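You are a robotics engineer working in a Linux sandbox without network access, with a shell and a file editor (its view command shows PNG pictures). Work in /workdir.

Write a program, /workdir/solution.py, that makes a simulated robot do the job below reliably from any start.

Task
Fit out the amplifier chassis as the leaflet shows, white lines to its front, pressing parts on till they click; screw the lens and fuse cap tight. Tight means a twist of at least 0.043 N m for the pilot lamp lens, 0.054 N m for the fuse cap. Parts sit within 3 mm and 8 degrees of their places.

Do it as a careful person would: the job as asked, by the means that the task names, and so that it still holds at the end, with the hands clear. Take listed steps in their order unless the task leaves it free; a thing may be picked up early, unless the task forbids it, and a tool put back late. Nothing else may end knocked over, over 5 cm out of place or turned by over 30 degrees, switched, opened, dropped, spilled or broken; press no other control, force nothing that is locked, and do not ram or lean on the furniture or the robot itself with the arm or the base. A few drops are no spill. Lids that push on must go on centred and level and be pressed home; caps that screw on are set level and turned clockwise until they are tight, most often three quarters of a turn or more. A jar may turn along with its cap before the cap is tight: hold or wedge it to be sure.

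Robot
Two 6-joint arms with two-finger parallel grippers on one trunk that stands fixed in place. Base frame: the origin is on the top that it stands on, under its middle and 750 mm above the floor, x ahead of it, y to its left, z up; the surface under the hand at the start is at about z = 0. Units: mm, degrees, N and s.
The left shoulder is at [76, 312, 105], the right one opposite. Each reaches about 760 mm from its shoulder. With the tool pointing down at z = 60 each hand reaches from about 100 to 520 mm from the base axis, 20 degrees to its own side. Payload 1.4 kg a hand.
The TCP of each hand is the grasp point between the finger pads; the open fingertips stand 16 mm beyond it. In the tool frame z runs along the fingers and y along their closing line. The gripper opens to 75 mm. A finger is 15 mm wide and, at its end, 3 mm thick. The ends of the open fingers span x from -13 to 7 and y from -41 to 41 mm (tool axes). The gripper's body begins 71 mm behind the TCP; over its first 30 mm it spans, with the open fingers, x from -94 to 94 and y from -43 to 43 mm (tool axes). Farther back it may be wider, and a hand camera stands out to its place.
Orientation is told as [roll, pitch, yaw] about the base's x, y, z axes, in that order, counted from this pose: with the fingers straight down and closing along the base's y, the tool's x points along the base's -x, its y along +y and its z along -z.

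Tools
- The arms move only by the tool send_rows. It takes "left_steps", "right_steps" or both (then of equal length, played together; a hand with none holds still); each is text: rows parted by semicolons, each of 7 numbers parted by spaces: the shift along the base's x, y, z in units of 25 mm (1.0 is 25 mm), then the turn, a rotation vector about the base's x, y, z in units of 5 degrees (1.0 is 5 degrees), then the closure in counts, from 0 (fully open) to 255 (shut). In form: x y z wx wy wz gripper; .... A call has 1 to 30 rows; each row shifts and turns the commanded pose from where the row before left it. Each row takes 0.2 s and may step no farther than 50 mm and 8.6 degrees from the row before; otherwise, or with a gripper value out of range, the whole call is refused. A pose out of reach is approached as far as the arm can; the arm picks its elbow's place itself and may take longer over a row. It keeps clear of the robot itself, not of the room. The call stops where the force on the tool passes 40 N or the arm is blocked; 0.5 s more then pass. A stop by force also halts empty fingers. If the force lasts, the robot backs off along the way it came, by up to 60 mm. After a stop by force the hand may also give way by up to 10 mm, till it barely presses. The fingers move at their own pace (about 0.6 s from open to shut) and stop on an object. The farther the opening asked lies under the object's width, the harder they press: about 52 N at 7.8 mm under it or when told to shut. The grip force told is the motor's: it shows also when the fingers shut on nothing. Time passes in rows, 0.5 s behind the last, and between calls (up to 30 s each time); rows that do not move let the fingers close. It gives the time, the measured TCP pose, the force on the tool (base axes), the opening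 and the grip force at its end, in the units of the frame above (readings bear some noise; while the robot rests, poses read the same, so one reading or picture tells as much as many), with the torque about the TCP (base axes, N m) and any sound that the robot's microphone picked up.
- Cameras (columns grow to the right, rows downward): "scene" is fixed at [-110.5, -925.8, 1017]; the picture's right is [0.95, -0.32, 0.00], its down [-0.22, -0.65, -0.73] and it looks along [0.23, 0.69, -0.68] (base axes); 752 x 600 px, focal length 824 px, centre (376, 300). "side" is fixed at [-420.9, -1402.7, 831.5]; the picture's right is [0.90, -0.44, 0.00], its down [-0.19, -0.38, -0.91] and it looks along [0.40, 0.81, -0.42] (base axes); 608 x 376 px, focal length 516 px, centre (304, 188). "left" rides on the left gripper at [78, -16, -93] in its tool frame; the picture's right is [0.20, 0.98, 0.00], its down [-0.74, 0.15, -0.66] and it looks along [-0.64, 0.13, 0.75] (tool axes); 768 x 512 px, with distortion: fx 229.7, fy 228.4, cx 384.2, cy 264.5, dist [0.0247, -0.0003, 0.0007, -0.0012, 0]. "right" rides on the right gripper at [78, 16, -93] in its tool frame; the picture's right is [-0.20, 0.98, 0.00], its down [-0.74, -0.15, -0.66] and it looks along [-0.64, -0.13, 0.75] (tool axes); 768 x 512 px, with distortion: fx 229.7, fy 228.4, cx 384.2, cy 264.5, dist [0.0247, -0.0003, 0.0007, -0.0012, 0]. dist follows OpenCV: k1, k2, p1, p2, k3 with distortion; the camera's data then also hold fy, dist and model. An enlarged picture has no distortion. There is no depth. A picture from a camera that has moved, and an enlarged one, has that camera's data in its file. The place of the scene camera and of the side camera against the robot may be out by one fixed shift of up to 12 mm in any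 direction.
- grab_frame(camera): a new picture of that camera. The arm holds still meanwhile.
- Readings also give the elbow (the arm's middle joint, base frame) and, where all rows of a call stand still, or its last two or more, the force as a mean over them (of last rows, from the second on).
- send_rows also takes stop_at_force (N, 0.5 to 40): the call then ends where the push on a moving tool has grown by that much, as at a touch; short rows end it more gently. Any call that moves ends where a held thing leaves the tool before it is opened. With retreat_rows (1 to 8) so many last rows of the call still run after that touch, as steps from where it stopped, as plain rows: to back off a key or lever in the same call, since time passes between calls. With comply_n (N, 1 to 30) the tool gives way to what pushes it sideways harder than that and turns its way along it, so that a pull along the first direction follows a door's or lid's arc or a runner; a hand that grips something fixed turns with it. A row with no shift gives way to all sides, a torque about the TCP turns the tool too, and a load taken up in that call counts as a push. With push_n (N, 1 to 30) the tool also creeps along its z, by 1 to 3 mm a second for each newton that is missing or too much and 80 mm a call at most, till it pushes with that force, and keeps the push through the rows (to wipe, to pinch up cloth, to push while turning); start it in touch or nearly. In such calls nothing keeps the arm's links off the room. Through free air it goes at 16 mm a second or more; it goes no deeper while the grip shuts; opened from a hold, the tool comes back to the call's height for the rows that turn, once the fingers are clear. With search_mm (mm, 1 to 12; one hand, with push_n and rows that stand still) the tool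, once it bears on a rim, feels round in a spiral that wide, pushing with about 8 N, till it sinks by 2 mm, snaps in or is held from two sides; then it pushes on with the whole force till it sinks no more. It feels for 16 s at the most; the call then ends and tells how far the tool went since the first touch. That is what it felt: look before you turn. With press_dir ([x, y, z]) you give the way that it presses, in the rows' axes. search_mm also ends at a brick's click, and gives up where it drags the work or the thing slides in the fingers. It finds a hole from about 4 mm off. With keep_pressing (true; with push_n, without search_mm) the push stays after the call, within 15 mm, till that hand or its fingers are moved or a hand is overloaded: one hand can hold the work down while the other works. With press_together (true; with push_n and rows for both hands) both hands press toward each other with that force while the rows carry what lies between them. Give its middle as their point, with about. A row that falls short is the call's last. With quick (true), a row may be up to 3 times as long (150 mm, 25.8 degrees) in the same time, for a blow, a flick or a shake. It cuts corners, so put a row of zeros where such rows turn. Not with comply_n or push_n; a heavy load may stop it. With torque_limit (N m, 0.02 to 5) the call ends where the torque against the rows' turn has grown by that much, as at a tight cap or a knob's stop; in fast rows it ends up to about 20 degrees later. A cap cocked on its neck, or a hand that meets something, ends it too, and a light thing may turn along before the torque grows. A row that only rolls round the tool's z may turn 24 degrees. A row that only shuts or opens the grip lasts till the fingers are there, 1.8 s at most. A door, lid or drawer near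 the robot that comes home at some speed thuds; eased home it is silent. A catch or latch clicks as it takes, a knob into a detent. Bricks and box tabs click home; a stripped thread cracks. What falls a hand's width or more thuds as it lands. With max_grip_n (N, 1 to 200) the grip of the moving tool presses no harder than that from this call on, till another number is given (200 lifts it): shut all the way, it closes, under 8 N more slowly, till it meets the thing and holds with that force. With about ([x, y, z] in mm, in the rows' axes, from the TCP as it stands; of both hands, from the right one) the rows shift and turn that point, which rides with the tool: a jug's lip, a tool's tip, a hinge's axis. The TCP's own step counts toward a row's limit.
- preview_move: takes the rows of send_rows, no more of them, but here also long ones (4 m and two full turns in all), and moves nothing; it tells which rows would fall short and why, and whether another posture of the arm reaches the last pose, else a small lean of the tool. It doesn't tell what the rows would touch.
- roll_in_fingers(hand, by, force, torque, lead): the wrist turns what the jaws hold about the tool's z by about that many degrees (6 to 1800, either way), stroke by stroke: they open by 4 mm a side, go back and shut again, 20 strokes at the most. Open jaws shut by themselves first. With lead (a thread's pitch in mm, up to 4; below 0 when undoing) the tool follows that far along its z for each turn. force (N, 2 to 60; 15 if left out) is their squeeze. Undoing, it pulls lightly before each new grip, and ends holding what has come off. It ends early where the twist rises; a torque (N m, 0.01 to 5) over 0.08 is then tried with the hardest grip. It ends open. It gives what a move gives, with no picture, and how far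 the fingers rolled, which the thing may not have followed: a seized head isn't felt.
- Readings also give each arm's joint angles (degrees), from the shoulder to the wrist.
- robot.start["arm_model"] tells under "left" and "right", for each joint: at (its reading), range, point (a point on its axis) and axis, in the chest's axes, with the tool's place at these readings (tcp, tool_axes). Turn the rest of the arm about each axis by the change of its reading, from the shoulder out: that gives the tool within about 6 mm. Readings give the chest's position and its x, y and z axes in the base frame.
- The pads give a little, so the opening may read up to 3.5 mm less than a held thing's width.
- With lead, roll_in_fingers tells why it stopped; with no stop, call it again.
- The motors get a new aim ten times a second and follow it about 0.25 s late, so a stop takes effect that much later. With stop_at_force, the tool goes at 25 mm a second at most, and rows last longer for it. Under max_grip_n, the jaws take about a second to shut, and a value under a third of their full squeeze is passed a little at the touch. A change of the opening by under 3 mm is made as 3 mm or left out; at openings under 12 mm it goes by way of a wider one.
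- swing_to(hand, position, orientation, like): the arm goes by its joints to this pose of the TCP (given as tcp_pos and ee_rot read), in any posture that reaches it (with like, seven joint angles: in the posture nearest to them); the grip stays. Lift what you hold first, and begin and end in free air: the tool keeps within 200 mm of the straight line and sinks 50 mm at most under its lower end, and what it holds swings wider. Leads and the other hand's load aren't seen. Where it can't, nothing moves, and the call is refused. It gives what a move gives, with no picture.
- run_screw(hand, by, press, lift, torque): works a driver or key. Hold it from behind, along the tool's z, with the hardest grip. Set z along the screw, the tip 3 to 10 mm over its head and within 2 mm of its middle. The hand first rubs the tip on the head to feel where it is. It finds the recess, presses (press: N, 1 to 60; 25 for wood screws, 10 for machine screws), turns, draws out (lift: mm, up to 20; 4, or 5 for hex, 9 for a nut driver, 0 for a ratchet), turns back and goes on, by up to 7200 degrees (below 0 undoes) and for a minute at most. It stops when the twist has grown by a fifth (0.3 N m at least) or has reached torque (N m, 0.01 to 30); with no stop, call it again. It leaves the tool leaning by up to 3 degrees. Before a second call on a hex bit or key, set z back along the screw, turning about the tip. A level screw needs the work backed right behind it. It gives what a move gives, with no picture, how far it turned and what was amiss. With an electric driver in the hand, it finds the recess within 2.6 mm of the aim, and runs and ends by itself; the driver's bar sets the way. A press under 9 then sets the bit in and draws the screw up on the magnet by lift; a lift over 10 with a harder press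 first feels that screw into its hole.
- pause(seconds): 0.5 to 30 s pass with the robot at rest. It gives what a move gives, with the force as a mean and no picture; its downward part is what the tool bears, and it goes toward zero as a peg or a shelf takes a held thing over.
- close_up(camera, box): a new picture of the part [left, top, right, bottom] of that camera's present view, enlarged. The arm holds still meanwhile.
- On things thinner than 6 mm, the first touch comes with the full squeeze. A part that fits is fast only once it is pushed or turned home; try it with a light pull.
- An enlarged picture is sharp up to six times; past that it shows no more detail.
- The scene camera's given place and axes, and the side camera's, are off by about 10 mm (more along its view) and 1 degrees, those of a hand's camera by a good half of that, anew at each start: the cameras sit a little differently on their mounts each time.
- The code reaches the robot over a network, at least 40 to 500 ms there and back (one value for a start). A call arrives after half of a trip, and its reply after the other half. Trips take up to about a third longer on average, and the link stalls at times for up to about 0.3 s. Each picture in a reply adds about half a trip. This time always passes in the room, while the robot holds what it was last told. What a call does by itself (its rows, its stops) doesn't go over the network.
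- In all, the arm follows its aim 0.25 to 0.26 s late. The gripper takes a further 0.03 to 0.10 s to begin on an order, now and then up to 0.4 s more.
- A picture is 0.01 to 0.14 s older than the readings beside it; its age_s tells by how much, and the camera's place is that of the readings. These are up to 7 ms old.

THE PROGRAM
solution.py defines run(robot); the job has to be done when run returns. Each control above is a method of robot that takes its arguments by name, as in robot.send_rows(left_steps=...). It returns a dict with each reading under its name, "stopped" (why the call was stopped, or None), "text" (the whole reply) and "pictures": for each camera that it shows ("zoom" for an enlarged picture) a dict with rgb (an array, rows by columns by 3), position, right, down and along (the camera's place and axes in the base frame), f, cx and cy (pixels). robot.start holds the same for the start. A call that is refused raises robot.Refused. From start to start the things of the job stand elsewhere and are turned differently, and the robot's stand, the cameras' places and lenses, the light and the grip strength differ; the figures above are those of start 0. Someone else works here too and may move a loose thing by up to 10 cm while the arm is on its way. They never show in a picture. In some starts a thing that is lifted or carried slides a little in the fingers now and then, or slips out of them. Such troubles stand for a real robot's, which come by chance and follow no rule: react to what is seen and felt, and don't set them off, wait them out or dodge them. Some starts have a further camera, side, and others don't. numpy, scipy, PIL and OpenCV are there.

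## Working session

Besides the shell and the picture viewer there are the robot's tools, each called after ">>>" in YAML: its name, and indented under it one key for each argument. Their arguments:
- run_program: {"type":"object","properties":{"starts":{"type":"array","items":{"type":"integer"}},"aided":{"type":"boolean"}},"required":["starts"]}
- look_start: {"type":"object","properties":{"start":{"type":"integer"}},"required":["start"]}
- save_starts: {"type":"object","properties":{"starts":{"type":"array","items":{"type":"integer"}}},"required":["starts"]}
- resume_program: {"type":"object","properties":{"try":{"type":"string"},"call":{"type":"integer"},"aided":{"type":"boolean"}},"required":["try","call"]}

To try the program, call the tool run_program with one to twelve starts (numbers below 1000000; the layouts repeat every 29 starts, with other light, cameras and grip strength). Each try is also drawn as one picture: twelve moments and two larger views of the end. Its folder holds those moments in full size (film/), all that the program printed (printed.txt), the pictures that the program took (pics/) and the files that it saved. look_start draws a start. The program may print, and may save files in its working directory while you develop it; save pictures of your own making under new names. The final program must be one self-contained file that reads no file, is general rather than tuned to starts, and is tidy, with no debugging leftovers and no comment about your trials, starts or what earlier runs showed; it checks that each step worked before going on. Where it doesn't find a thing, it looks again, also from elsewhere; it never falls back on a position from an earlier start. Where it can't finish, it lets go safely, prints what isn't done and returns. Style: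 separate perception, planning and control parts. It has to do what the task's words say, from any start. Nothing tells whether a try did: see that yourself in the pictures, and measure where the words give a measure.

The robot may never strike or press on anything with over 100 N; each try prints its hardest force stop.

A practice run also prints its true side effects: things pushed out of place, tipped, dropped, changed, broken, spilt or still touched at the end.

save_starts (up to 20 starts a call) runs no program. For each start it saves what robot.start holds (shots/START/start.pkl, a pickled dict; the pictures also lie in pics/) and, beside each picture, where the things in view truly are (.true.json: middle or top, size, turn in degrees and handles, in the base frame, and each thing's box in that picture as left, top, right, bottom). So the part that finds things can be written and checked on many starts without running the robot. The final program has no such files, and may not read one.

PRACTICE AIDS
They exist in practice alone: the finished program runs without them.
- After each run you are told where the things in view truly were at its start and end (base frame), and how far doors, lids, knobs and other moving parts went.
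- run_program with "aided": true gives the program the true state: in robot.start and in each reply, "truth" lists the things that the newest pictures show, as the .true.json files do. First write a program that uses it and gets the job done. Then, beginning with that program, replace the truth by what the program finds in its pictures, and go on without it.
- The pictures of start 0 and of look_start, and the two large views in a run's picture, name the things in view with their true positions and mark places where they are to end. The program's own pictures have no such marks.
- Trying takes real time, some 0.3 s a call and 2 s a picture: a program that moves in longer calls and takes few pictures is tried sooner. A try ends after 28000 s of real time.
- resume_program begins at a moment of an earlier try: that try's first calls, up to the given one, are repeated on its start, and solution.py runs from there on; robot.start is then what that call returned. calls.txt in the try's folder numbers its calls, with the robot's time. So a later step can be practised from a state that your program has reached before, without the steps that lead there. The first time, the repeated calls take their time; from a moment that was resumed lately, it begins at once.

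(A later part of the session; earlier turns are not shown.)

```bash
cd /workdir; cat src/i_cell.py
```

```text
# ======================================================================================
# Control: both arms on the bench. Moves them clear of everything and looks for the parts.
# ======================================================================================

TIP_WINDOW = (256, 165, 512, 336)

# For each arm: where it looks to learn its errors (target, lean of the view, heading of the hand),
# where it then looks for parts, the area that this covers and the parts that are laid out there.
SIGHTS = {"left": [((0, 120, 59), (0, 0), None), ((-20, 280, 20), (0, 0), 70), ((0, 60, 59), (0, 0.3), -100),
                   ((-30, 180, 59), (0.2, 0), -80)],
          "right": [((-20, -170, 59), (0, 0), None), ((-30, -150, 59), (0, -0.2), 130), ((-30, -190, 40), (0, 0), -20)]}
UNDER_TRAY = ((160, 435), (-1.3, -0.25))
LOOKS = {"left": [((-40, 290), (0, 0)), ((-40, 410), (0, 0)), ((0, 510), (0, -0.2)), ((60, 430), (0, 0)),
                  ((130, 460), (-0.2, -0.1)), ((130, 300), (-0.2, 0)), ((50, 290), (0, 0)), ((0, 360), (-0.5, 0)), UNDER_TRAY],
         "right": [((-105, -130), (-0.15, 0)), ((-80, -220), (0, 0)), ((-60, -310), (0, 0)), ((-60, -430), (0, 0)),
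                   ((50, -450), (0, 0)), ((50, -370), (0, 0)), ((50, -270), (0, 0))]}
AREAS = {"left": [(-125, 190, 205, 550)], "right": [(-135, 125, -520, -205), (-135, -90, -205, -60)]}
LAID_OUT = {"left": [POWER, RECTIFIER, CAPACITOR, PREAMP], "right": [SHIELD, LENS, CAP, BLACK_KNOB, RED_KNOB]}
LEANS = ((0, 0), (-0.6, 0), (0, 0.5), (0, -0.5))
LOW_LEANS = (UNDER_TRAY[1], (-1.8, -0.3))
SEARCH_SPOTS = list(itertools.product((-280, -170, -60, 40, 140), range(-550, 661, 110)))


class Cell:
    """The two arms with what is known of the bench."""

    def __init__(self, robot):
        self.arms = [Arm(robot, "left"), Arm(robot, "right")]
        self.edges, self.ground = bench_edges(), Ground()
        self.parts, self.mirages, self.leaflet = [], [], None
        self.unseen = {"left": [block(AREAS["left"][0], 88.0)], "right": [block(AREAS["right"][0], 65.0)]}
        self.last_seen = {kind: vec(*np.reshape(AREAS[side][0], (2, 2)).mean(1), 0) for side in AREAS for kind in LAID_OUT[side]}
        self.last_seen[FUSE], self.fuse = FUSE_STAND, Part(FUSE, pose(p=FUSE_STAND * (1, 1, 0) + MAT_TOP * EZ))

    def other(self, arm):
        return self.arms[1 - self.arms.index(arm)]

    def things(self, arm, without=None):
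        """What stands on the bench round an arm."""
        solids = floors() + fixtures() + furniture() + [leaflet_solid(self.leaflet)] + arm.stand_solids()
        return solids + [solid for part in self.parts if part is not without for solid in part.solids()]

    def clearance(self, arm, gap=0.0):
        room = Room(self.things(arm, arm.part) + self.unseen[arm.name] + self.other(arm).solids())
        return Clearance(arm.model, room, max(gap, arm.gap), arm.load)

    def get_clear(self, arm):
        """Draws the hand straight away from whatever is close to it."""
        arm.aim = arm.read
        arm.glide(way_clear(self.clearance(arm), arm.q), stride=6.0)

    def travel(self, arm, goal, gap=None):
        """Takes an arm to a posture by a clear path, with its fingers going to a gap on the way."""
        clearance = self.clearance(arm, gap or 0.0)
        for margin in (16.0, 10.0, 6.0):
            if clearance.of_arm(arm.q) < 2 or margin < 16:
                self.get_clear(arm)
            path = plan_path(clearance, arm.q, goal, margin)
            if path:
                arm.closure = arm.closure if gap is None else closure_for(gap)
                return arm.follow(path)
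        raise Setback(f"the {arm.name} arm finds no clear path")

    def rest(self, arm):
        if np.abs(arm.q - arm.rest_posture).max() > 6:
            self.travel(arm, arm.rest_posture)

    def aim(self, arm, target, distance, lean=(0, 0), heading_wanted=None):
        """Brings the camera over a target, leaning toward the arm's foot as far as it has to; False if it cannot."""
        clearance, blocked = self.clearance(arm, OPEN), 0
        home = unit((arm.foot - target) * (1, 1, 0))
        for farther in (1.0, 1.12, 1.3):
            for inward in (0.0, 0.15, 0.3, -0.15, 0.5, 0.75, -0.3, 1.0, 1.4):
                eye = target + farther * distance * unit(vec(*lean, 1) + inward * home)
                posture = viewpoint(clearance, arm.q, eye, target, heading_wanted=heading_wanted)
                if posture is not None and blocked < 2:
                    try:
                        self.travel(arm, posture, OPEN)
                        return True
                    except Setback:
                        blocked += 1
        return False

    def overview(self, arm):
        """A whole picture, placed by the bench's edges where it shows enough of them."""
        view = arm.picture()
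        view.placed = locate_camera(arm.model, view.shot, view, self.edges, Room(self.things(arm)))
        return view

    def enlarged(self, arm, whole, target, zoom):
        half = vec(whole.width, whole.height) / (2 * zoom)
        middle = np.clip(whole.project(target), half, (whole.width, whole.height) - half)
        return arm.picture([*(middle - half), *(middle + half)])

    def scan_of(self, arm, whole, view, target, without=None):
        """Makes an enlarged picture ready, placed like the whole one that was taken with it."""
        view.T = whole.T @ inv(whole.shot.lens) @ view.shot.lens
        view.tool = view.T @ inv(arm.model.lens(view.shot))
        balls = hand_balls(round(view.gap), arm.kinematics.sign_of_side)
        view.hand = np.column_stack([apply(view.tool, balls[:, :3]), balls[:, 3]])
        return Scan(view, Room(self.things(arm, without)), norm(view.eye - target))

    def look_at(self, arm, part):
        """A close picture of a part from where the arm is."""
        whole = self.overview(arm)
        if part is arm.part:
            part.T = arm.tool @ arm.held
        return self.scan_of(arm, whole, self.enlarged(arm, whole, part.middle, 2.5), part.middle, part)

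    def look_again(self, arm, part):
        """Brings a resting part's pose up to date from where the arm is; False if it is not there."""
        return find_again(part, self.look_at(arm, part), self.ground, [other for other in self.parts if other is not part])

    def share_in_sight(self, arm, part, eye):
        return 1 - Room(self.things(arm, part)).hides(eye, part.balls()[:, :3]).mean()

    def is_hidden(self, arm, part, tool):
        """Whether other things hide most of a part from the camera of a hand at a pose."""
        return self.share_in_sight(arm, part, apply(tool, arm.lens[:3, 3])) < 0.4

    def look_past_cover(self, arm, part):
        """Like look_again, but if the part is hidden from where the arm is, then from where most of it shows."""
        for lean in sorted(LEANS + LOW_LEANS, key=lambda lean: -self.share_in_sight(arm, part, part.middle + 215 * unit(vec(*lean, 1)))):
            if self.is_hidden(arm, part, arm.tool):
                self.aim(arm, part.middle, 215, lean)
        return self.look_again(arm, part)

    def come_before(self, arm, part, tool, gap):
        """Brings the hand to a pose before a resting part, and the part's pose up to date; False if it is not there."""
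        hidden = self.is_hidden(arm, part, tool)
        there = hidden and self.look_past_cover(arm, part)
        self.travel(arm, arm.posture(tool), gap)
        if hidden:
            self.overview(arm)
        return there if hidden else self.look_again(arm, part)

    def look_in_hand(self, arm):
        """Brings the held part's pose up to date; gives whether it has slid."""
        scan = self.look_at(arm, arm.part)
        arm.part.T = scan.view.tool @ arm.held
        slid = find_in_hand(arm.part, scan.view.tool, scan)
        arm.held = inv(scan.view.tool) @ arm.part.T
        return slid

    def look_for_line(self, arm, part):
        """Looks at a standing part from one side after another till its white line shows; gives whether it has."""
        for turn in (0, 90, 180, 270, 45, 135, 225, 315):
            side = level(heading(part.T[:3, 0]) + turn)
            if not part.line_seen and self.aim(arm, part.middle, 190, 0.7 * side[:2]):
                self.look_again(arm, part)
        return part.line_seen

    def unfold(self):
        """Draws both hands in and up from where they start, before anything is known of the bench."""
        for arm in self.arms:
            arm.follow([arm.q, vec(arm.q[0], *arm.rest_posture[1:5], arm.q[5])])

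    def find_bench(self, arm):
        side = arm.kinematics.sign_of_side
        for swing, shoulder, roll in ((-8, -20, 0), (-28, -15, -25), (-50, -3, -50), (10, -18, 10), (-35, -12, 20), (-58, 3, -30)):
            if side > 0 or swing < -40:
                arm.follow([arm.q, vec(side * swing, shoulder, 82 - shoulder, 83, 0, side * roll)])
                if self.overview(arm).placed:
                    return
        raise Setback("the chassis was not found")

    def survey(self, arm):
        """Lets an arm learn its errors, and finds the parts at its end of the bench."""
        self.find_bench(arm)
        tips, wholes, pictures, calibrated = [], [], [], False
        sights = [(vec(*target), 215, lean, facing) for target, lean, facing in SIGHTS[arm.name]]
        looks = [(vec(*target, 15), 238, lean, None) for target, lean in LOOKS[arm.name]]
        for number, (target, *how) in enumerate(sights + looks):
            if not self.aim(arm, target, *how):
                continue
            whole = self.overview(arm)
            wholes += [whole] * whole.placed
            if self.leaflet is None and len(wholes) >= 3:
                self.leaflet = locate_leaflet(wholes)
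            if number >= len(sights):
                pictures.append((whole, self.enlarged(arm, whole, target, 2.0), target))
            if not calibrated:
                tips = tips[-5:] + [arm.picture(TIP_WINDOW)]
                calibrated = len(tips) == 6 and locate_fingertips(arm.model, tips, arm.gap)
        if not calibrated:
            raise Setback(f"the {arm.name} camera does not show its fingertips")
        for whole, _, _ in pictures:
            place_again(arm.model, whole, self.edges, Room(self.things(arm)))
        scans = [self.scan_of(arm, *picture) for picture in pictures]
        self.parts += find_parts({kind: kind.count for kind in LAID_OUT[arm.name]}, AREAS[arm.name], scans, self.ground)
        self.notice_fuse(scans)
        self.unseen[arm.name] = []
        self.rest(arm)

    def notice_fuse(self, scans):
        """The fuse is too thin to be told at once from other things, but its stand is where it is to be expected."""
        if self.missing()[FUSE] and is_in_stand(self.fuse) and find_in_place(self.fuse, scans):
            self.parts.append(self.fuse)

    def complete_survey(self, arm):
        """Looks from other sides for the parts that are still missing at an arm's end of the bench."""
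        for kind in LAID_OUT[arm.name]:
            while self.missing()[kind] and self.search(kind, self.last_seen[kind], 190, LEANS[1:2]):
                pass
        if self.missing()[FUSE] and arm.name == "left":
            self.search(FUSE, FUSE_STAND, 0, LEANS[1:])

    def missing(self):
        return {kind: kind.count - sum(part.kind is kind for part in self.parts) for kind in KINDS}

    def search(self, kind, near, within=np.inf, leans=((0, 0),)):
        """Looks for a missing part in ever wider circles round a place; gives whether it was found."""
        missing = self.missing()[kind]
        for usual in leans:
            looks = [(spot, usual) for spot in [near[:2], *SEARCH_SPOTS]] + [UNDER_TRAY]
            for spot, lean in sorted(looks, key=lambda look: norm(near[:2] - look[0])):
                if norm(near[:2] - spot) <= within:
                    self.scour(vec(*spot, 0), lean)
                if self.missing()[kind] < missing:
                    return True
        return False

    def find_missing(self, kind):
        """Searches the whole bench for a part. Mirages get a new chance only if it is nowhere else."""
        if self.mirages and self.search(kind, self.last_seen[kind]):
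            return True
        self.mirages = []
        return self.search(kind, self.last_seen[kind], leans=LEANS)

    def forget_mirages(self):
        """Sets aside what has more than once not been there; the sooner if it has never shown clearly."""
        for part in [part for part in self.parts if part.doubts >= (3 if part.likeness < CERTAIN else 4)]:
            self.parts.remove(part)
            self.mirages.append(part)

    def scour(self, spot, lean):
        """Looks round a spot for all the parts that are missing."""
        arm = min(self.arms, key=lambda arm: norm(arm.foot - spot))
        target = spot + (self.ground.under(spot) + 10) * EZ
        self.rest(self.other(arm))
        if not self.aim(arm, target, 235, lean):
            return
        whole = self.overview(arm)
        scan = self.scan_of(arm, whole, self.enlarged(arm, whole, target, 2.0), target)
        for balls in [part.balls() for part in self.parts + self.mirages] + [fixture_balls()]:
            scan.cover(balls)
        self.notice_fuse([scan])
        area = np.clip(square(spot, 100), np.repeat(DESK[::2], 2), (205, 205, DESK[3], DESK[3]))
        found = find_parts(self.missing(), [area], [scan], self.ground, self.parts)
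        self.parts += found
        for part in found:
            if part.likeness < CERTAIN and not self.confirms(arm, part):
                self.parts.remove(part)

    def confirms(self, arm, part):
        """Whether a part that has been seen from where the camera is shows from another side too."""
        seen_from, looks = unit(apply(arm.tool, CAMERA_AT) - part.middle), 0
        for lean in LEANS + LOW_LEANS:
            if looks < 2 and angle_between(vec(*lean, 1), seen_from) > 14 and self.aim(arm, part.middle, 185, lean):
                if self.look_again(arm, part):
                    return True
                looks += 1
        return looks == 0

    def look_round_for(self, part):
        """Forgets a part that is not where it was thought to be, and looks for it near there."""
        self.parts.remove(part)
        self.last_seen[part.kind], known = part.middle, list(self.parts)
        self.search(part.kind, part.middle, 170)
        for found in [other for other in self.parts if other.kind is part.kind and other not in known][:1]:
            found.history, found.failures, found.nudges = part.history, part.failures, part.nudges
            found.vouched = norm(found.middle - part.middle) < 4
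            found.doubts = part.doubts + (not found.vouched)
```

```bash
cd /workdir; cat src/j_job.py
```

```text
# ======================================================================================
# Control: taking, putting down and fitting the parts
# ======================================================================================

HOVER = 7.0
TIGHT = 0.1  # N m; well over what the lens and the cap need
SCREW_GRIP, END_GRIP, FULL_GRIP = {LENS: 18, CAP: 32}, 20, 200  # N
# How a part is rubbed over a rim, try after try: the strokes' heading, half their length, half their spread, the force.
RUBS = ((0, 7.5, 2.8, 1.5), (90, 7.5, 3.6, 1.5), (45, 9, 4.2, 0.7), (135, 9, 4.2, 2.5), (0, 9, 5.5, 1.0))


def is_askew(part):
    """Whether a part's white line has been seen to point too far from the front."""
    return part.line_seen and abs(wrap(heading(part.T[:3, 0]) - 180)) > 7.5


def zigzag(angle, stroke, spread):
    return [stroke * (abs((i + 2) % 8 - 4) / 2 - 1) * level(angle) + spread * (i / 13 - 1) * level(angle + 90) for i in range(27)]


class Job:
    def __init__(self, robot):
        self.cell, self.seats = Cell(robot), seats_in_order()
        self.whim, self.stumped = 0.0, 0

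    # -- choosing

    def planner(self, part, seat, spare=12.0):
        cell = self.cell
        rooms = {arm: Room(cell.things(arm, part) + cell.other(arm).solids(cell.other(arm).rest_posture)) for arm in cell.arms}
        return Planner(rooms, cell.ground, part, seat, self.whim, spare)

    def loose(self, kind):
        return [part for part in self.cell.parts if part.kind is kind and not part.fitted]

    def choose(self, seat):
        """The next move toward filling a seat."""
        self.cell.forget_mirages()
        if not self.loose(seat.kind) and not self.cell.find_missing(seat.kind):
            raise GiveUp(f"no {seat.kind.name} is to be seen")

        def planners(spare=12.0):
            return [self.planner(part, seat, spare) for part in self.loose(seat.kind)]

        def reaching(spare):
            return [planner.reach_in(endwise) for endwise in (False, True) for planner in planners(spare)]

        move = (next_move(planners()) or next_move(planners(), [Planner.nudged_free]) or next_move(reaching(12.0))
                or next_move(reaching(7.0)) or next_move(planners(), [Planner.nudged_anyhow]))
        if move is None:
            self.stumped += 1
            for part in self.loose(seat.kind):
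                self.cell.look_round_for(part)
            raise (Setback if self.stumped < 6 else GiveUp)(f"no way is found to take a {seat.kind.name}")
        return move

    def allows(self, move, tool):
        """Whether the hand that makes a move can be at a pose."""
        arm, cell = move.arm, self.cell
        clearance, q = Clearance(arm.model, Room(cell.things(arm, move.part)), move.opening), arm.model.joints(tool)
        return arm.kinematics.margin(q) > 2.5 and clearance.of_arm(q) > -1.5

    # -- taking

    def grip(self, move, harder=1.0):
        arm, kind = move.arm, move.part.kind
        endwise = move.gap == kind.length
        arm.grip(move.part, harder * (END_GRIP if endwise else SCREW_GRIP.get(kind, FULL_GRIP)))
        if not (0.85 if endwise else 0.55) * move.gap < arm.gap < max(move.gap, 2 * kind.radius) + 3:
            move.part.doubts += 2 * (arm.gap < 2)
            arm.release(move.opening)
            raise Setback(f"the fingers did not close on the {kind.name}")

    def approach(self, move):
        """Brings the hand before the part and has a close look; gives the tool's pose on the part,
        or None if the move has to be planned anew."""
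        arm, part, cell = move.arm, move.part, self.cell
        back = pose(p=-way_back(part.kind, move.grip) * EZ)
        before = Part(part.kind, part.T)
        vouched, part.vouched = part.vouched, False
        cell.rest(cell.other(arm))
        if not cell.come_before(arm, part, part.T @ move.grip @ back, move.opening) and not vouched:
            cell.look_round_for(part)
            return None
        if move.seated and part.kind.line and not part.line_seen:
            part.line_hidden = not cell.look_for_line(arm, part)
            return None
        tool = shifted(turned(before.T, rotvec(align(before.axis, part.axis)), before.middle), part.middle - before.middle) @ move.grip
        if (norm(part.middle - before.middle) > 8 or angle_between(part.axis, before.axis) > 12
                or not self.allows(move, tool) or not self.allows(move, move.tool_at_end(inv(tool) @ part.T))):
            return None
        arm.aim = arm.read
        arm.glide(tool @ back)
        return tool

    def nudge(self, move, tool):
        """Moves a lying part with the closed fingertips."""
        arm, part, before = move.arm, move.part, move.part.T
        part.nudges.append((part.middle, unit(move.place[:3, 3] - before[:3, 3])))
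        first, *others = [shifted(tool, shift) for shift in move.stroke]
        if arm.close_in(first):
            arm.glide(*others, stride=2.0)
        part.T = move.place
        self.cell.get_clear(arm)
        if not self.cell.look_past_cover(arm, part):
            part.T = before
            if not self.cell.look_again(arm, part):
                self.cell.look_round_for(part)
        if part.blocked_ways:
            part.failures.append((arm.name, tool))

    def take(self, move, tool):
        """Grips and lifts the part."""
        arm, part = move.arm, move.part
        try:
            if not arm.close_in(tool):
                raise Setback(f"the fingers met something on their way to the {part.kind.name}")
            self.grip(move)
        except Setback:
            part.failures.append((arm.name, tool))
            raise
        part.line_seen, part.line_hidden = part.line_seen and part.tilt < 30, False
        part.history.append(part.T)
        part.likeness, part.doubts = 1.0, 0
        arm.glide(*way_out(self.cell.clearance(arm), arm.tool, part), stride=6.0)

    # -- putting down

    def bring(self, move, height):
        """Carries the part to this height over its place and looks at it; gives the tool's pose for the place."""
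        arm = move.arm
        self.cell.travel(arm, arm.posture(shifted(move.tool_at_end(arm.held), height * EZ)))
        self.cell.look_in_hand(arm)
        tool = move.tool_at_end(arm.held)
        if not self.allows(move, tool):
            raise Setback(f"the {move.part.kind.name} has slid in the fingers")
        arm.aim = arm.read
        return tool

    def let_go(self, move, gently=False):
        arm = move.arm
        back = way_back(move.part.kind, inv(arm.held))
        arm.release(move.opening, gently)
        away = arm.aimed @ pose(p=-back * EZ)
        if arm.reaches(away):
            arm.glide(away)
        else:
            self.cell.get_clear(arm)

    def touch_down(self, arm, tool, deepest):
        """Aims at a pose and then ever deeper till the held part bears on something, and leaves it resting there."""
        arm.glide(tool, stride=4.0)
        for depth in range(4, deepest + 1, 4):
            before = arm.tool[2, 3]
            arm.glide(shifted(tool, -depth * EZ), stride=4.0)
            if arm.tool[2, 3] > before - 2:
                break
        arm.glide(shifted(tool, (arm.tool[2, 3] - tool[2, 3] - 0.3) * EZ))

    def park(self, move):
        self.touch_down(move.arm, self.bring(move, 14.0), 20)
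        self.let_go(move, gently=True)

    def put_down(self, arm, seat):
        """Puts a held part down wherever its present hold allows."""
        self.cell.get_clear(arm)
        self.cell.look_in_hand(arm)
        planner = self.planner(arm.part, seat).take_only_by([(arm, inv(arm.held), 0.0)])
        move = next_move([planner], (Planner.upright, Planner.laid_down))
        if move is None:
            raise Setback(f"no place is found for the {arm.part.kind.name}")
        self.park(move)

    # -- fitting

    def is_caught(self, arm, tool_at):
        """Whether something round the held part keeps it from going to and fro, and it has not climbed out of that."""
        height = arm.part.T[2, 3]
        middle, way, ends = tool_at(height + 1.2), level(heading(arm.tool[:3, 0])), []
        for side in (7, -7):
            arm.glide(shifted(middle, side * way), stride=5.0)
            ends.append(arm.part.T[:3, 3] @ way)
        arm.glide(middle, shifted(middle, -5 * EZ), stride=5.0)
        return ends[0] - ends[1] < 6.5 and arm.part.T[2, 3] < height + 2

    def slip_past(self, arm, tool_at, seat, rim, wary):
        """Lowers the held part onto a rim and rubs it to and fro there till it sinks; gives whether it has.

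        If wary, its height alone is not trusted to tell that it has sunk at once."""
        part = arm.part
        arm.glide(tool_at(rim - 7), stride=3.5)
        touch, facing = part.T[2, 3], heading(arm.tool[:3, 0])
        sunk = (touch < rim - 4.8 and not wary) or (touch < rim - 1.8 and self.is_caught(arm, tool_at))
        for angle, stroke, spread, force in RUBS:
            if not sunk:
                arm.rub([shifted(tool_at(touch), shift) for shift in zigzag(facing + angle, stroke, spread) + [0 * EX]], force)
                sunk = part.T[2, 3] < touch - 2.7 or (part.T[2, 3] < rim - 1.8 and self.is_caught(arm, tool_at))
        return (sunk or self.is_caught(arm, tool_at)) and norm((part.T[:3, 3] - seat.place)[:2]) < part.kind.radius + 2

    def press_home(self, arm, tool_at, seat):
        """Presses ever harder till the part clicks; gives whether it has."""
        for force in (12, 20, 28, 35, 41, 47):
            if arm.clicked or not arm.press(arm.posture(tool_at(arm.part.T[2, 3])), force):
                break
        arm.glide(tool_at(max(arm.part.T[2, 3], seat.home)))
        return arm.clicked

    def sweep(self, move, tool, seat):
        """How far the open hand can turn about a seat's axis from a pose, backward and forward."""
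        arm = move.arm
        hand = Clearance(arm.model, Room(self.cell.things(arm, move.part)), move.opening - 4)

        def free(angle):
            T = turned(tool, angle * EZ, seat.place)
            return arm.kinematics.margin(arm.model.joints(T)) > 5 and hand.of_hand(T) > min(hand.of_hand(tool) - 0.5, 2.0)

        first, last = (next((angle for angle in range(0, 240 * way, 4 * way) if not free(angle + 4 * way)), 240 * way) for way in (1, -1))
        if first - last < 36:
            raise Setback(f"there is no room to turn the {move.part.kind.name}")
        return first, last

    def screw(self, move, tool_at, seat):
        """Turns the part clockwise, stroke by stroke, till it is tight; gives whether it is."""
        arm, part = move.arm, move.part
        start = arm.part.T[2, 3]
        first, last = self.sweep(move, tool_at(seat.home + 1), seat)
        angle, done = 0.0, 0.0

        def height(done):
            return max(start - seat.lead * done / 360, seat.home)

        def at(angle, done, over=0.0):
            return turned(tool_at(height(done) + over), angle * EZ, seat.place)

        while done < 2400:
            stops = 0
            while angle > last + 8 and stops < 2:
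                push = -4.0 if done < 300 else -2.0
                stopped = arm.twist([at(a, done + angle - a, push) for a in np.arange(angle - 6, last - 1, -6)], TIGHT)
                turn = (angle - heading((arm.tool @ inv(tool_at(0)))[:3, 0]) + 30) % 360 - 30
                angle, done = angle - turn, done + turn
                if not stopped:
                    break
                stops = stops + 1 if turn < 20 else 1
            arm.glide(at(angle, done))
            if stops == 2:
                return done > 300
            arm.release(move.opening - 4)
            arm.glide(*[at(a, done, 3.0) for a in np.linspace(angle, first, math.ceil((first - angle) / 8.2) + 1)], at(first, done))
            arm.settle(at(first, done), 1.0, 2)
            part.T, angle = seat.pose(height(done)), first
            self.grip(move, 1 if done < 1400 else 1.5)
        return False

    def lower(self, arm, tool_at, seat):
        self.touch_down(arm, tool_at(seat.home), 4)
        return arm.part.T[2, 3] < seat.home + 4

    def make_fast(self, move, tool_at, seat):
        if seat.lead:
            return self.screw(move, tool_at, seat)
        return (self.press_home if seat.pressed else self.lower)(move.arm, tool_at, seat)

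    def is_stuck(self, arm, tool_at):
        """Pulls lightly at the held part; gives whether it stays where it is."""
        height = arm.part.T[2, 3]
        for pull, give in ((8, 3.0), (13, 4.5)):
            arm.glide(tool_at(height + pull), stride=3.0)
            if arm.part.T[2, 3] > height + give:
                return False
        arm.glide(tool_at(height))
        return True

    def grip_anew(self, move, tool_at):
        """Lets a part that is wedged on its seat right itself, and grips it again."""
        arm, part = move.arm, move.part
        arm.release(arm.gap + 6)
        arm.settle(tool_at(part.T[2, 3]))
        self.grip(move)

    def fit(self, move, seat):
        """Brings the held part to its seat and makes it fast there."""
        arm, part = move.arm, move.part
        if seat.lead:
            back = self.sweep(move, move.tool_at_end(arm.held), seat)[0]
            move.place = turned(move.place, (back - 4) * EZ, seat.place)
        for wary in (seat.lead > 0, True):
            tool = self.bring(move, seat.clear + HOVER - seat.home)
            if part.kind.line and not part.line_seen:
                raise Setback(f"the {part.kind.name}'s white line is not to be seen")

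            def tool_at(height):
                return shifted(tool, (height - seat.home) * EZ)

            arm.glide(tool_at(seat.clear + 3))
            arm.settle(tool_at(seat.clear + 3))
            arm.clicked = False
            fast = all(self.slip_past(arm, tool_at, seat, rim, wary) for rim in seat.rims) and self.make_fast(move, tool_at, seat)
            if not fast and part.T[2, 3] < seat.rims[0] - 1.5 and self.is_stuck(arm, tool_at):
                self.grip_anew(move, tool_at)
                fast = self.make_fast(move, tool_at, seat) or (part.T[2, 3] < seat.home + 2.5 and self.is_stuck(arm, tool_at))
            if fast:
                self.let_go(move)
                part.T, part.fitted = pose(rot(EZ * heading(part.T[:3, 0])), seat.pose(seat.home)[:3, 3]), True
                self.check(arm, part)
                if not (is_askew(part) and self.take_back(move, tool)):
                    return
            self.draw_off(arm, tool_at, seat)
        part.line_seen = False
        raise Setback(f"the {part.kind.name} does not go onto the {seat.name}")

    def take_back(self, move, tool):
        """Grips a part again that has just been let go on its seat; gives whether it has."""
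        arm, part = move.arm, move.part
        try:
            self.cell.travel(arm, arm.posture(tool @ pose(p=-way_back(part.kind, move.grip) * EZ)), move.opening)
            if arm.close_in(tool):
                self.grip(move)
        except Setback as setback:
            print(f"{part.kind.name}: {setback}")
        part.fitted = arm.part is None
        return not part.fitted

    def draw_off(self, arm, tool_at, seat):
        """Lifts the held part off a seat that it does not sit rightly on, pulling ever harder if it has to."""
        for pull in range(0, 49, 12):
            went = arm.pull(tool_at(seat.clear + HOVER + pull))
            if arm.part.T[2, 3] > seat.clear - 2:
                return
            if not went:
                break
        arm.glide(tool_at(arm.part.T[2, 3]))
        arm.release(arm.gap + 12)
        raise GiveUp(f"the {seat.kind.name} is stuck on the {seat.name}, but does not sit rightly")

    def check(self, arm, part):
        """Sees that a part has stayed on its seat, and how it is turned; it counts as loose again if it is found elsewhere."""
        cell, there, part.line_seen = self.cell, False, False
        for lean in (None, *LEANS[1:]):
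            if lean is None or cell.aim(arm, part.middle, 190, lean):
                there |= find_in_place(part, [cell.look_at(arm, part)])
                if there and (not part.kind.line or part.line_seen and not is_askew(part)):
                    return
        if not there:
            known, part.line_seen = list(cell.parts), False
            cell.look_round_for(part)
            if not any(other.kind is part.kind and norm(other.middle - part.middle) > 12 for other in cell.parts if other not in known):
                cell.parts = known

    # -- the whole job

    def recover(self, seat):
        """Gets both hands empty and into free air after a setback."""
        for arm in self.cell.arms:
            part = arm.part
            if part and arm.gap < 0.5 * arm.held_gap:
                arm.part = None
                self.cell.look_round_for(part)
            elif part:
                self.put_down(arm, seat)
            else:
                self.cell.get_clear(arm)

    def fill(self, seat):
        self.whim, self.stumped, troubled = 0.0, 0, False
        for _ in range(32):
            try:
                if troubled:
                    self.recover(seat)
                troubled = False
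                move = self.choose(seat)
                tool = self.approach(move)
                if tool is None:
                    self.whim += 0.2
                elif move.stroke is not None:
                    self.nudge(move, tool)
                else:
                    self.take(move, tool)
                    self.fit(move, seat) if move.seated else self.park(move)
                if move.part.fitted and is_askew(move.part):
                    raise GiveUp(f"the white line of the {seat.kind.name} on the {seat.name} is not to the front")
                if move.part.fitted and move.part in self.cell.parts:
                    return
            except Setback as setback:
                print(f"{seat.kind.name}: {setback}")
                self.whim, troubled = self.whim + 0.7, True
        raise GiveUp(f"the {seat.kind.name} could not be fitted")

    def run(self):
        self.cell.unfold()
        for arm in self.cell.arms:
            self.cell.survey(arm)
        for arm in self.cell.arms:
            self.cell.complete_survey(arm)
        while self.seats:
            self.fill(self.seats[0])
            self.seats.pop(0)

    def drop_off(self, arm):
        """Lowers the held part straight down onto whatever is there, and lets go."""
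        self.touch_down(arm, arm.tool, 200)
        arm.release(arm.gap + 12)
        arm.glide(shifted(arm.aimed, 30 * EZ))

    def finish(self):
        """Lets go safely of what is still held, and takes the hands away."""
        for arm in self.cell.arms:
            steps = [lambda: arm.part and self.put_down(arm, self.seats[0]), lambda: arm.part and self.drop_off(arm),
                     lambda: self.cell.rest(arm)]
            for step in steps:
                try:
                    step()
                except Setback as setback:
                    print(f"While clearing away: {setback}.")


def run(robot):
    cv2.setNumThreads(1)
    job = Job(robot)
    try:
        job.run()
    except Exception as reason:  # whatever has stopped the job, the hands have to let go safely
        print(f"Stopped: {reason}.")
    job.finish()
    print("Not done: " + "; ".join(f"{seat.kind.name} on the {seat.name}" for seat in job.seats) if job.seats else "All parts are fitted.")
```

```bash
cd /workdir; awk '$1>=95 && $1<=385' runs/041_start616/log.txt | cut -c1-200 | head -90; cat dev/pl.py
```

```text
  95   179     glide 1 foot[-301.7 -570.7 12.8] t90.3 F[0. 0.7 1.9] Mz0.04 gap25.0 g58 aim[0.2 0.7 -3.5]
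  96   180     glide 1 foot[-302.1 -571.1 13.1] t90.4 F[0.5 -1.8 -0.2] Mz-0.03 gap25.0 g58 aim[0.6 1. -0.6]
  96   180   touch_down None
  98   183   release foot[-302.1 -571.1 13.1] t90.4 F[0.5 -1.8 -0.2] Mz-0.03 gap25.0 g58 aim[0.6 1. -0.6] moved [0.1 0.4 0. ]
 100   188 LAID FAR shield [-270.6 -571. 12.9] t90.4 | err [-1.6 -0. 0.9] t90
 100   188 SEAT preamp tube 1 shield cpu 48 mem 343 real 386
 100   188  SEARCH shield [-51.9 -344.9 21.8]
 102   190    crept 1.2/0.2
 124   222   again #26 unplaced cam0.0 False moved 0.0 like -0.72 shield [-232. -480.6 18.9] t101.6
 127   225   again #27 unplaced cam0.0 False moved 0.0 like -0.83 shield [-232. -480.6 18.9] t101.6
 136   239   again #30 unplaced cam0.0 False moved 0.0 like -0.28 shield [-231.7 -126. 17.1] t98.7
 139   242   again #31 unplaced cam0.0 False moved 0.0 like -0.25 shield [-231.7 -126. 17.1] t98.7
 145   254   again #33 unplaced cam0.0 False moved 0.0 like -0.41 shield [ 133. -413.7 17.8] t80.4
 148   258   again #34 unplaced cam0.0 False moved 0.0 like -0.68 shield [ 133. -413.7 17.8] t80.4
 160   274   again #38 unplaced cam0.0 False moved 0.0 like -0.30 shield [ 54.5 -615. 17.7] t81.0
 163   278   again #39 unplaced cam0.0 False moved 0.0 like -0.77 shield [ 54.5 -615. 17.7] t81.0
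 172   292   again #42 cam0.3 False moved 0.0 like -0.04 shield [ 29.7 -66.6 126.6] t97.2
 175   296   again #43 cam0.0 False moved 0.0 like -0.34 shield [ 29.7 -66.6 126.6] t97.2
 187   316   again #47 cam0.2 False moved 0.0 like 0.07 shield [ 39. -66. 125.5] t85.5
 189   320    crept 1.3/0.2
 190   320   again #48 cam0.3 False moved 0.0 like -0.45 shield [ 39. -66. 125.5] t85.5
 196   328   again #50 unplaced cam0.0 False moved 0.0 like -0.33 shield [-232. -130.7 16.5] t97.3
 199   331   again #51 unplaced cam0.0 False moved 0.0 like -0.30 shield [-232. -130.7 16.5] t97.3
 237   410   again #63 cam0.2 False moved 0.0 like 0.07 shield [ 60.8 197.2 26.9] t82.1
 240   415   again #64 cam0.4 False moved 0.0 like -0.37 shield [ 60.8 197.2 26.9] t82.1
 261   450   again #71 cam0.3 False moved 0.0 like -0.30 shield [138.4 128.7 13.9] t90.0
 264   455   again #72 cam0.3 False moved 0.0 like -0.25 shield [138.4 128.7 13.9] t90.0
 276   474   again #76 unplaced cam0.0 False moved 0.0 like -0.71 shield [-212.6 374.6 13.2] t90.0
 279   477   again #77 unplaced cam0.0 False moved 0.0 like -0.69 shield [-212.6 374.6 13.2] t90.0
 297   510   again #83 unplaced cam0.0 False moved 0.0 like -0.42 shield [-231.7 377.4 17.3] t97.8
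 300   513   again #84 unplaced cam0.0 False moved 0.0 like -0.57 shield [-231.7 377.4 17.3] t97.8
 358   604   again #103 cam0.2 False moved 0.0 like -0.30 shield [ 28.2 -157. 142.2] t92.2
 361   608   again #104 cam0.1 False moved 0.0 like -0.34 shield [ 28.2 -157. 142.2] t92.2
 370   621   again #107 unplaced cam0.0 False moved 0.0 like -0.62 shield [-244.1 -477.4 19.8] t71.4
 373   624   again #108 unplaced cam0.0 False moved 0.0 like -0.57 shield [-244.1 -477.4 19.8] t71.4
 379   634   again #110 cam0.3 False moved 0.0 like -0.33 shield [ -27.9 -170.3 74.8] t97.6
 382   637   again #111 cam0.5 True moved 6.2 like 0.37 shield [ -31.2 -165.2 76. ] t83.1
 382   637  searched True ['shield [ -31.2 -165.2 76. ] t83.1']
 382   637  TAKE right park c23.1 [-31.2 -165.2 76. ] t83 lean25 h64 gap26 tool58>25 to [-170. 70. 0.] t0
 385   645   again #112 unplaced cam0.0 False moved 0.0 like -0.20 shield [ -31.2 -165.2 76. ] t83.1
 385   645  SEARCH shield [-31.2 -165.2 76. ]
"""pl.py RUN START [from to]: list hand pictures with times; pl.py RUN START m name...: montage"""
import sys,glob,os,json
from PIL import Image, ImageDraw
run,s=sys.argv[1:3]
d=f'runs/{run}_start{s}/'
fs=sorted([f for f in glob.glob(d+'pics/*.json') if 'zoom' not in f and 'true' not in f and not os.path.basename(f).startswith('000')],key=lambda f:int(os.path.basename(f).split('_')[0]))
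calls=[l.split() for l in open(d+'calls.txt') if 'grab_frame' in l]
info={int(os.path.basename(f).split('_')[0]):(f,c) for f,c in zip(fs,calls)}
if len(sys.argv)>3 and sys.argv[3] in 'mz':
    ids=[int(a) for a in sys.argv[4:]]
    n=3 if len(ids)>4 else 2; w=1536//n; h=w*2//3
    M=Image.new('RGB',(w*n,h*((len(ids)+n-1)//n)))
    for i,k in enumerate(ids):
        f,c=info[k]
        p=f[:-5]+'.png' if sys.argv[3]=='m' else d+f'pics/{k+1:03d}_zoom.png'
        im=Image.open(p).convert('RGB'); im.thumbnail((w,h)) if im.size[0]>=w else None
        if im.size[0]<w and im.size[1]<h:
            r=min(w/im.size[0],h/im.size[1]); im=im.resize((int(im.size[0]*r),int(im.size[1]*r)),Image.LANCZOS)
        ImageDraw.Draw(im).text((5,5),f'{s} {k} t={c[1]} '+str([int(v) for v in json.load(open(f))['position']]),fill=(255,255,0))
        M.paste(im,((i%n)*w,(i//n)*h))
    M.save('v/pl.png')
else:
    a,b=(float(sys.argv[3]),float(sys.argv[4])) if len(sys.argv)>4 else (0,1e9)
    print(len(fs),len(calls))
    print(' '.join(f"{k}{os.path.basename(f).split('_')[1][0].upper()}@{float(c[1]):.0f}("+','.join(str(int(v)) for v in json.load(open(f))['position'])+')' for k,(f,c) in info.items() if a<=float(c[1])<=b))
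```

```bash
cd /workdir; cat src/e_find.py
```

```text
# ======================================================================================
# Perception: finding the parts, their exact poses and their white lines
# ======================================================================================


CONVINCING = 0.31  # the likeness that tells a part from whatever else is on the bench
CERTAIN = 0.55  # the likeness that needs no second look
EXPECTED = 0.24  # the likeness that is enough at the one place where a part belongs


class Ground:
    """The height of what a part can rest on, all over the bench."""

    CORNER, SIZE = vec(-260, -640), (520, 1280)

    def __init__(self):
        x, y = np.meshgrid(*[corner + 0.5 + np.arange(size) for corner, size in zip(self.CORNER, self.SIZE)], indexing="ij")
        self.map = np.zeros(self.SIZE, np.float32)
        for solid in floors() + fixtures():
            dx, dy = np.abs(x - solid.T[0, 3]), np.abs(y - solid.T[1, 3])
            over = np.hypot(dx, dy) < solid.half[0] if solid.round else (dx < solid.half[0]) & (dy < solid.half[1])
            self.map[over] = np.maximum(self.map[over], solid.T[2, 3] + solid.half[2])
        self.furniture = Room(furniture())
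        for holes, radius in ((BIG_HOLES, 12.5), (SMALL_HOLES, 8.5), ([FUSE_STAND], 6.0)):
            for hole in holes:
                self.map[np.hypot(x - hole[0], y - hole[1]) < radius] = MAT_TOP

    def under(self, points):
        cells = np.clip(points[..., :2] - self.CORNER, 0, np.subtract(self.SIZE, 1)).astype(int)
        return self.map[cells[..., 0], cells[..., 1]]

    def gap(self, kind, middles, axes):
        """How far each pose of a part hangs over the ground; below zero it is sunk in."""
        down = unit(axes * axes[:, 2:] - EZ + 1e-4 * EX)
        points = hull_of(kind) @ np.stack([down, np.cross(axes, down), axes], 1) + middles[:, None]
        return (points[..., 2] - self.under(points)).min(1)


@functools.lru_cache(maxsize=None)
def hull_of(kind):
    """Points on a part's surface, counted from its middle."""
    rings = [(h, r) for h, r, _ in kind.outline if r > 0.55 * kind.radius or h == 0]
    if kind.glass:
        rings += [(h, kind.glass[2]) for h in np.linspace(*kind.glass[:2], 5)]
    rings += [((h0 + h1) / 2 + d, r0) for (h0, r0, _), (h1, r1, _) in zip(kind.outline, kind.outline[1:]) if h1 - h0 > 40 for d in (-15, 0, 15)]
    return np.array([r * level(a) + (h - kind.length / 2) * EZ for h, r in rings for a in (0, 60, -60, 180)])


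def support_for(kind, middles, axes, scans, sharpness):
    """How much the pictures speak for each pose, per picture that shows it."""
    total, shown, _ = np.sum([scan.evidence(kind, middles, axes, sharpness) for scan in scans], 0)
    return total / (shown + 0.4)


def shading(part, scan):
    """How much the brightness varies across a lying part; zero if that is not in sight."""
    side = unit(cross(part.axis, scan.view.eye - part.middle))
    along, across = np.linspace(-0.35, 0.35, 9) * part.kind.length, np.linspace(-0.72, 0.72, 11) * part.kind.radius
    white, seen = scan.whiteness(part.middle + along[:, None, None] * part.axis + across[:, None] * side)
    rows = white[seen.min(1) > 0]
    return np.ptp(np.median(rows, 0)) if len(rows) > 1 else 0.0


def likeness(part, scans):
    """How much the pictures speak for a part, per millimetre of its edges; over CONVINCING it is there.

    A lying shield differs from a strip of paper or of bare table mainly by its shading."""
    total, _, length = np.sum([scan.evidence(part.kind, part.middle[None], part.axis[None], 1) for scan in scans], 0)
    flat = part.kind is SHIELD and part.tilt > 60 and 0 < max(shading(part, scan) for scan in scans) < 0.2
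    return float(total[0] / (length[0] + 25)) - 0.35 * flat


def echo(part, scans):
    """The likeness that a lying part also has one length farther on, as it has along any plain strip."""
    shifts = [way * part.kind.length * part.axis for way in (1, -1) if part.tilt > 70]
    return max([0.0] + [likeness(Part(part.kind, shifted(part.T, shift)), scans) for shift in shifts])


def refine(part, scans, ground, shift, lean, sharpnesses, draws=120):
    """A resting part, moved by about this shift and lean (toward its x and y) to where it fits the pictures best."""
    kind, middle, R, lean = part.kind, part.middle, part.T[:3, :3], np.radians(lean) * np.ones(2)
    for sharpness in sharpnesses:
        def poses(changes):
            return middle + changes[:, :3], unit(R[:, 2] + changes[:, 3:] @ R[:, :2].T)

        def score(changes):
            middles, axes = poses(changes)
            gap = ground.gap(kind, middles, axes)
            return support_for(kind, middles, axes, scans, sharpness) - 0.25 * kind.length * np.log(1 + (gap / 2) ** 2)

        change, fit = best_guess(score, np.diag(vec(shift, shift, shift / 2, *lean)), 2 * draws, 4, draws)
        (middle,), (axis,) = poses(change[None])
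        R, shift, lean = frame_on_axis(axis, R[:, 0]), shift * 0.4, lean * 0.4
    return placed(kind, middle, axis, R[:, 0], fit)


def settled(part, scans, ground, shift, lean, sharpnesses, draws=120):
    """Like refine, but a part is taken to stand upright or to lie flat unless the pictures clearly deny it."""
    kind = part.kind
    free = refine(part, scans, ground, shift, lean, sharpnesses, draws)
    if abs(free.tilt - 90 - 57 * kind.droop) < 12:
        true = placed(kind, free.middle, level(heading(free.axis)) - kind.droop * EZ, EZ)
        true = refine(true, scans, ground, shift / 2, (0, lean / 2), sharpnesses, draws // 2)
    elif abs(free.tilt - 90) > 65:
        axis = np.sign(free.axis[2]) * EZ
        true = placed(kind, free.middle + 0.3 * kind.length * axis[2] * (free.axis - axis), axis, free.T[:3, 0])
        true = refine(true, scans, ground, max(shift / 2, angle_between(axis, free.axis) / 8), 0, sharpnesses, draws // 2)
        if not kind.pins[0]:
            return true
    else:
        return free
    true.score *= 1.15
    return max(free, true, key=lambda p: p.score)


def rough_poses(kind, spots, ground):
    """Every way that a part may stand, lean or lie over these spots, as middles and axes."""
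    axes = [EZ] + [level(a) for a in range(0, 360, 20 if kind.length > 30 else 30)]
    axes += [unit(level(a) + steep * EZ) for steep in (1, 2.6) for a in range(0, 360, 45) if kind.pins[0]]
    axes = np.repeat(axes, len(spots), 0)
    middles = np.resize(spots, axes.shape)
    feet = middles - axes * kind.length * 0.4
    level_with = np.where(axes[:, 2] > 0.1, ground.under(feet), np.minimum(ground.under(middles), (ground.under(feet) + ground.under(2 * middles - feet)) / 2 + 5))
    middles[:, 2] = level_with + np.abs(axes[:, 2]) * kind.length / 2 + np.hypot(axes[:, 0], axes[:, 1]) * kind.radius * (1 - 0.6 * axes[:, 2])
    return middles, axes


def square(middle, half):
    return middle[0] - half, middle[0] + half, middle[1] - half, middle[1] + half


def candidates(kind, count, areas, scans, ground):
    """The most likely poses of a kind of part at so many places within areas, fitted to the pictures."""
    spots = np.array([(x, y, 10.0) for x0, x1, y0, y1 in areas for x in np.arange(x0, x1, 4.5) for y in np.arange(y0, y1, 4.5)])
    spots[:, 2] += ground.under(spots)
    spots = spots[ground.furniture.distances(spots).min(1) > 0]
    worth = np.array([scan.worth(spots) for scan in scans]) if len(spots) else np.zeros((len(scans), 0))
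    middles, axes = [], []
    for i, scan in enumerate(scans):
        own = spots[(worth.argmax(0) == i) & (worth[i] > 0)]
        if len(own):
            m, a = rough_poses(kind, own, ground)
            score = np.concatenate([scan.evidence(kind, m[k:k + 1500], a[k:k + 1500], 0)[0] for k in range(0, len(m), 1500)])
            best = np.argsort(-score)[:len(score) // 40 + 20]
            middles.append(m[best])
            axes.append(a[best])
    if not middles:
        return []
    middles, axes = np.concatenate(middles), np.concatenate(axes)
    score = support_for(kind, middles, axes, scans, 0)
    found = []
    for _ in range(count):
        if score.max() < 5:
            break
        near = np.linalg.norm(middles - middles[score.argmax()], axis=1) < 9 + 0.25 * kind.length
        local, tried = score * near, []
        while len(tried) < 4 and local.max() > 0.45 * score.max():
            k = local.argmax()
            tried.append(refine(placed(kind, middles[k], axes[k]), scans, ground, 3.5, 10 * (axes[k, 2] < 1), [0], 40))
            local[axes @ axes[k] > 0.75] = 0
        found += [settled(part, scans, ground, 1.6, 5, [1], 60) for part in sorted(tried, key=lambda p: -p.score)[:2]]
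        score[near] = 0
    return found


def overlap(a, b):
    """How deep two parts are sunk into each other."""
    balls = a.balls()
    return float((balls[:, 3] - Room(b.solids()).distances(balls[:, :3]).min(1)).max())


def find_parts(wanted, areas, scans, ground, known=()):
    """Up to the wanted number of each kind of part within areas, other than the known ones.

    The most convincing is taken first, and what it hides no longer speaks for any other."""
    options = [part for kind, count in wanted.items() if count for part in candidates(kind, count + 3, areas, scans, ground)]
    found, wanted = [], dict(wanted)
    while True:
        options = [part for part in options if wanted[part.kind]
                   and ground.furniture.distances(part.middle[None]).min() > 0.4 * part.kind.radius
                   and all(overlap(part, other) < 5 for other in found[-1:] or known)]
        merits = [likeness(part, scans) for part in options]
        merits = [part.score * min(merit - echo(part, scans), 0.8) if merit > CONVINCING else 0 for part, merit in zip(options, merits)]
        if max(merits, default=0) < 8:
            return found and found + find_parts(wanted, areas, scans, ground, [*known, *found])
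        part = settled(options[np.argmax(merits)], scans, ground, 1.2, 3, (1, 2), 80)
        part.likeness = likeness(part, scans)
        find_line(part, scans)
        found.append(part)
        wanted[part.kind] -= 1
        for scan in scans:
            scan.cover(part.balls())


def find_in_place(part, scans):
    """Whether the pictures show an upright part just where it is thought to be; looks for its white line there."""
    def score(shifts):
        return support_for(part.kind, part.middle + shifts, np.tile(EZ, (len(shifts), 1)), scans, 1)

    seen = Part(part.kind, shifted(part.T, best_guess(score, np.diag(vec(1.2, 1.2, 0.6)), 150, 3, 60)[0]))
    find_line(seen, scans)
    if seen.line_seen:
        part.T[:3, :3], part.line_seen = seen.T[:3, :3], True
    return likeness(seen, scans) > EXPECTED


def is_in_stand(part):
    return part.kind is FUSE and not part.history and len(part.failures) < 3 and norm((part.middle - FUSE_STAND)[:2]) < 1


def right_way_round(found, known, scan, ground):
    """Of a pose and its reverse, the one that a picture speaks for. From the side a standing part's ends
    do not show, so it stays the way round that it was known to be."""
    reverse = settled(placed(found.kind, found.middle, -found.axis), [scan], ground, 1.2, 2, (1,), 50)
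    if abs(found.axis[2]) > 0.85 and unit(scan.view.eye - found.middle)[2] < 0.45:
        return reverse if reverse.axis @ known.axis > 0.7 else found
    return reverse if reverse.score > found.score + (16 if found.tilt < 30 else 4) else found


def find_again(part, scan, ground, others):
    """Brings a resting part's pose up to date from a close picture; False if it is not there."""
    kind = part.kind
    if is_in_stand(part) and find_in_place(part, [scan]):
        return True
    options = [settled(part, [scan], ground, 2.5, 4, (0, 1), 80)]
    if likeness(options[0], [scan]) < 0.6:
        options += candidates(kind, 1, [square(part.middle, 27.1)], [scan], ground)
    best = max(options, key=lambda option: option.score)
    if not kind.pins[0]:
        best = right_way_round(best, part, scan, ground)
    enough = CONVINCING if norm(best.middle - part.middle) < 8 else CERTAIN
    merit = likeness(best, [scan])
    if merit < enough or any(overlap(best, other) > 7 for other in others):
        return False
    part.likeness = max(part.likeness, merit)
    best = settled(best, [scan], ground, 0.8, 2, (2,), 80)
    part.line_seen &= norm(best.middle - part.middle) < 4
    part.T = pose(frame_on_axis(best.axis, part.T[:3, 0]), best.T[:3, 3])
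    find_line(part, [scan])
    return True


def find_in_hand(part, tool, scan):
    """Brings a held part's pose up to date from a picture; gives whether it has clearly slid."""
    kind, R = part.kind, tool[:3, :3]
    to_middle = (part.middle - apply(tool, 6 * EZ)) @ part.axis
    pivot, leans = part.middle - to_middle * part.axis, np.array([cross(R[:, 1], part.axis), R[:, 1]])

    def fit(spread, sharpnesses):
        def poses(changes):
            axes = unit(part.axis + np.radians(changes[:, 3:]) @ leans)
            return pivot + changes[:, :3] @ R.T + to_middle * axes, axes

        def score(changes):
            return scan.evidence(kind, *poses(changes), sharpness)[0] - 2 * np.sum((changes / spread) ** 2, 1)

        start = np.zeros(5)
        for step, sharpness in enumerate(sharpnesses):
            start = start + best_guess(lambda c: score(start + c), np.diag(spread) * 0.5 ** step, 300, 4, 100)[0]
        (middle,), (axis,) = poses(start[None])
        return placed(kind, middle, axis, part.T[:3, 0], float(score(start[None])[0]))

    swing = 1.0 if kind.length > 35 else 0.1  # a picture does not tell how a short part leans
    near = vec(1.2, 1.8, 0.9, 1.6 * swing, 0.6 * swing)
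    kept = max(fit(near, (1, 2)), fit(near, (2, 2)), key=lambda option: option.score)
    moved = fit(vec(5, 1.8, 7, 3.5 * swing, 0.6 * swing), (0, 1, 2))
    slid = (moved.score - kept.score) * max(likeness(moved, [scan]), 0) > 0.33 * max(kept.score, 40)
    before, cannot_turn = part.T, part.line_seen and kind.pins[0] and not slid
    part.T = (moved if slid else kept).T
    find_line(part, [scan])
    if cannot_turn and part.line_seen and 5 < angle_between(before[:3, 0], part.T[:3, 0]) < 20:  # misled by a finger's edge
        part.T = before
    return slid


def line_evidence(part, scan, angles, shifts):
    """For the white line at each angle round a part (rows) and shifted aside (columns):
    how strongly it shows there, and how well that place is seen. Near the part's outline it counts as unseen."""
    (h0, r0), (h1, r1), inner, outer, contrast = part.kind.line
    out = np.array([part.T[:3, :3] @ level(a) for a in angles])[:, None, None, None]
    aside, on_side = np.cross(part.axis, out), h0 != h1
    heights, radii = (np.linspace(a, b, 7)[:, None, None] for a, b in ((h0, h1), (r0, r1)))
    across = vec(-outer, -inner, inner, outer)[:, None] + shifts[:, None, None, None] * (not on_side)
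    points = part.T[:3, 3] + heights * part.axis + (radii - on_side * across ** 2 / (2 * r1)) * out + across * aside
    white, seen = scan.whiteness(points)
    toward = unit(scan.view.eye - points)
    facing = np.sum(toward * (unit(out + across / r1 * aside) if on_side else part.axis), -1)
    if on_side:
        seen = seen * np.clip((np.sum(toward * out, -1) / np.sqrt(1.001 - (toward @ part.axis) ** 2) - 0.42) * 8, 0, 1)
    sight = (seen * np.clip((facing - 0.12) * 4, 0, 1)).min(-1) * min(1.0, contrast) ** 0.5
    ridge = 2 * np.tanh(np.maximum((white[..., 1:3].mean(-1) - white[..., ::3].max(-1)) / contrast, -0.3) / 2)
    return np.mean(ridge * sight, -1), sight.mean(-1)


def bar_turn(part, scans, shift):
    """For the bar on a part's top, about along its x and shifted aside: the turn that best fits its long edges,
    or none if they hardly show."""
    height, middle, length, width = part.kind.bar
    turns, along, across = np.arange(-14, 14.1, 0.5), np.linspace(-length, length, 19)[:, None, None], np.arange(-width, width + 0.05, 0.1)[:, None]
    points = np.array([vec(middle, shift, height) + along * level(turn) + across * level(turn + 90) for turn in turns])
    sharpness = np.zeros(len(turns))
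    for scan in scans:
        if unit(scan.view.eye - part.at(height)) @ part.axis > 0.15:
            white, seen = scan.whiteness(apply(part.T, points.reshape(-1, 3)).reshape(points.shape))
            sharpness += np.sum(np.mean(np.diff(white) * seen.min((0, 2))[:, None], 1) ** 2, 1)
    turn = turns[ndimage.gaussian_filter1d(sharpness, 2).argmax()]
    return turn if sharpness.max() > 0.012 and abs(turn) < 13 else 0.0


def find_line(part, scans):
    """Turns a part's x to its white line if the pictures show it, else to the side that they show least."""
    if not part.kind.line:
        return
    angles, shifts = np.arange(0, 360, 1.5), np.linspace(-2.2, 2.2, 23)
    total, weight = np.sum([line_evidence(part, scan, angles, shifts) for scan in scans], 0)
    strength = ndimage.gaussian_filter1d(total / (weight + 0.15), 1.5, axis=0, mode="wrap") - 0.025 * shifts ** 2
    sight = weight[:, weight.shape[1] // 2]
    row, column = np.unravel_index(strength.argmax(), strength.shape)
    shows = strength[row, column] > 0.36
    if shows:
        part.T, part.line_seen = part.T @ pose(rot(EZ * angles[row])), True
    elif sight[0] > 0.5 or not part.line_seen:
        likely = ndimage.gaussian_filter1d(np.exp(-6 * sight) * (2 + np.cos(np.radians(angles))), 20, mode="wrap")
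        part.T, part.line_seen = part.T @ pose(rot(EZ * angles[likely.argmax()])), False
    if part.line_seen and part.kind.bar:
        part.T = part.T @ pose(rot(EZ * bar_turn(part, scans, shows * shifts[column])))
```

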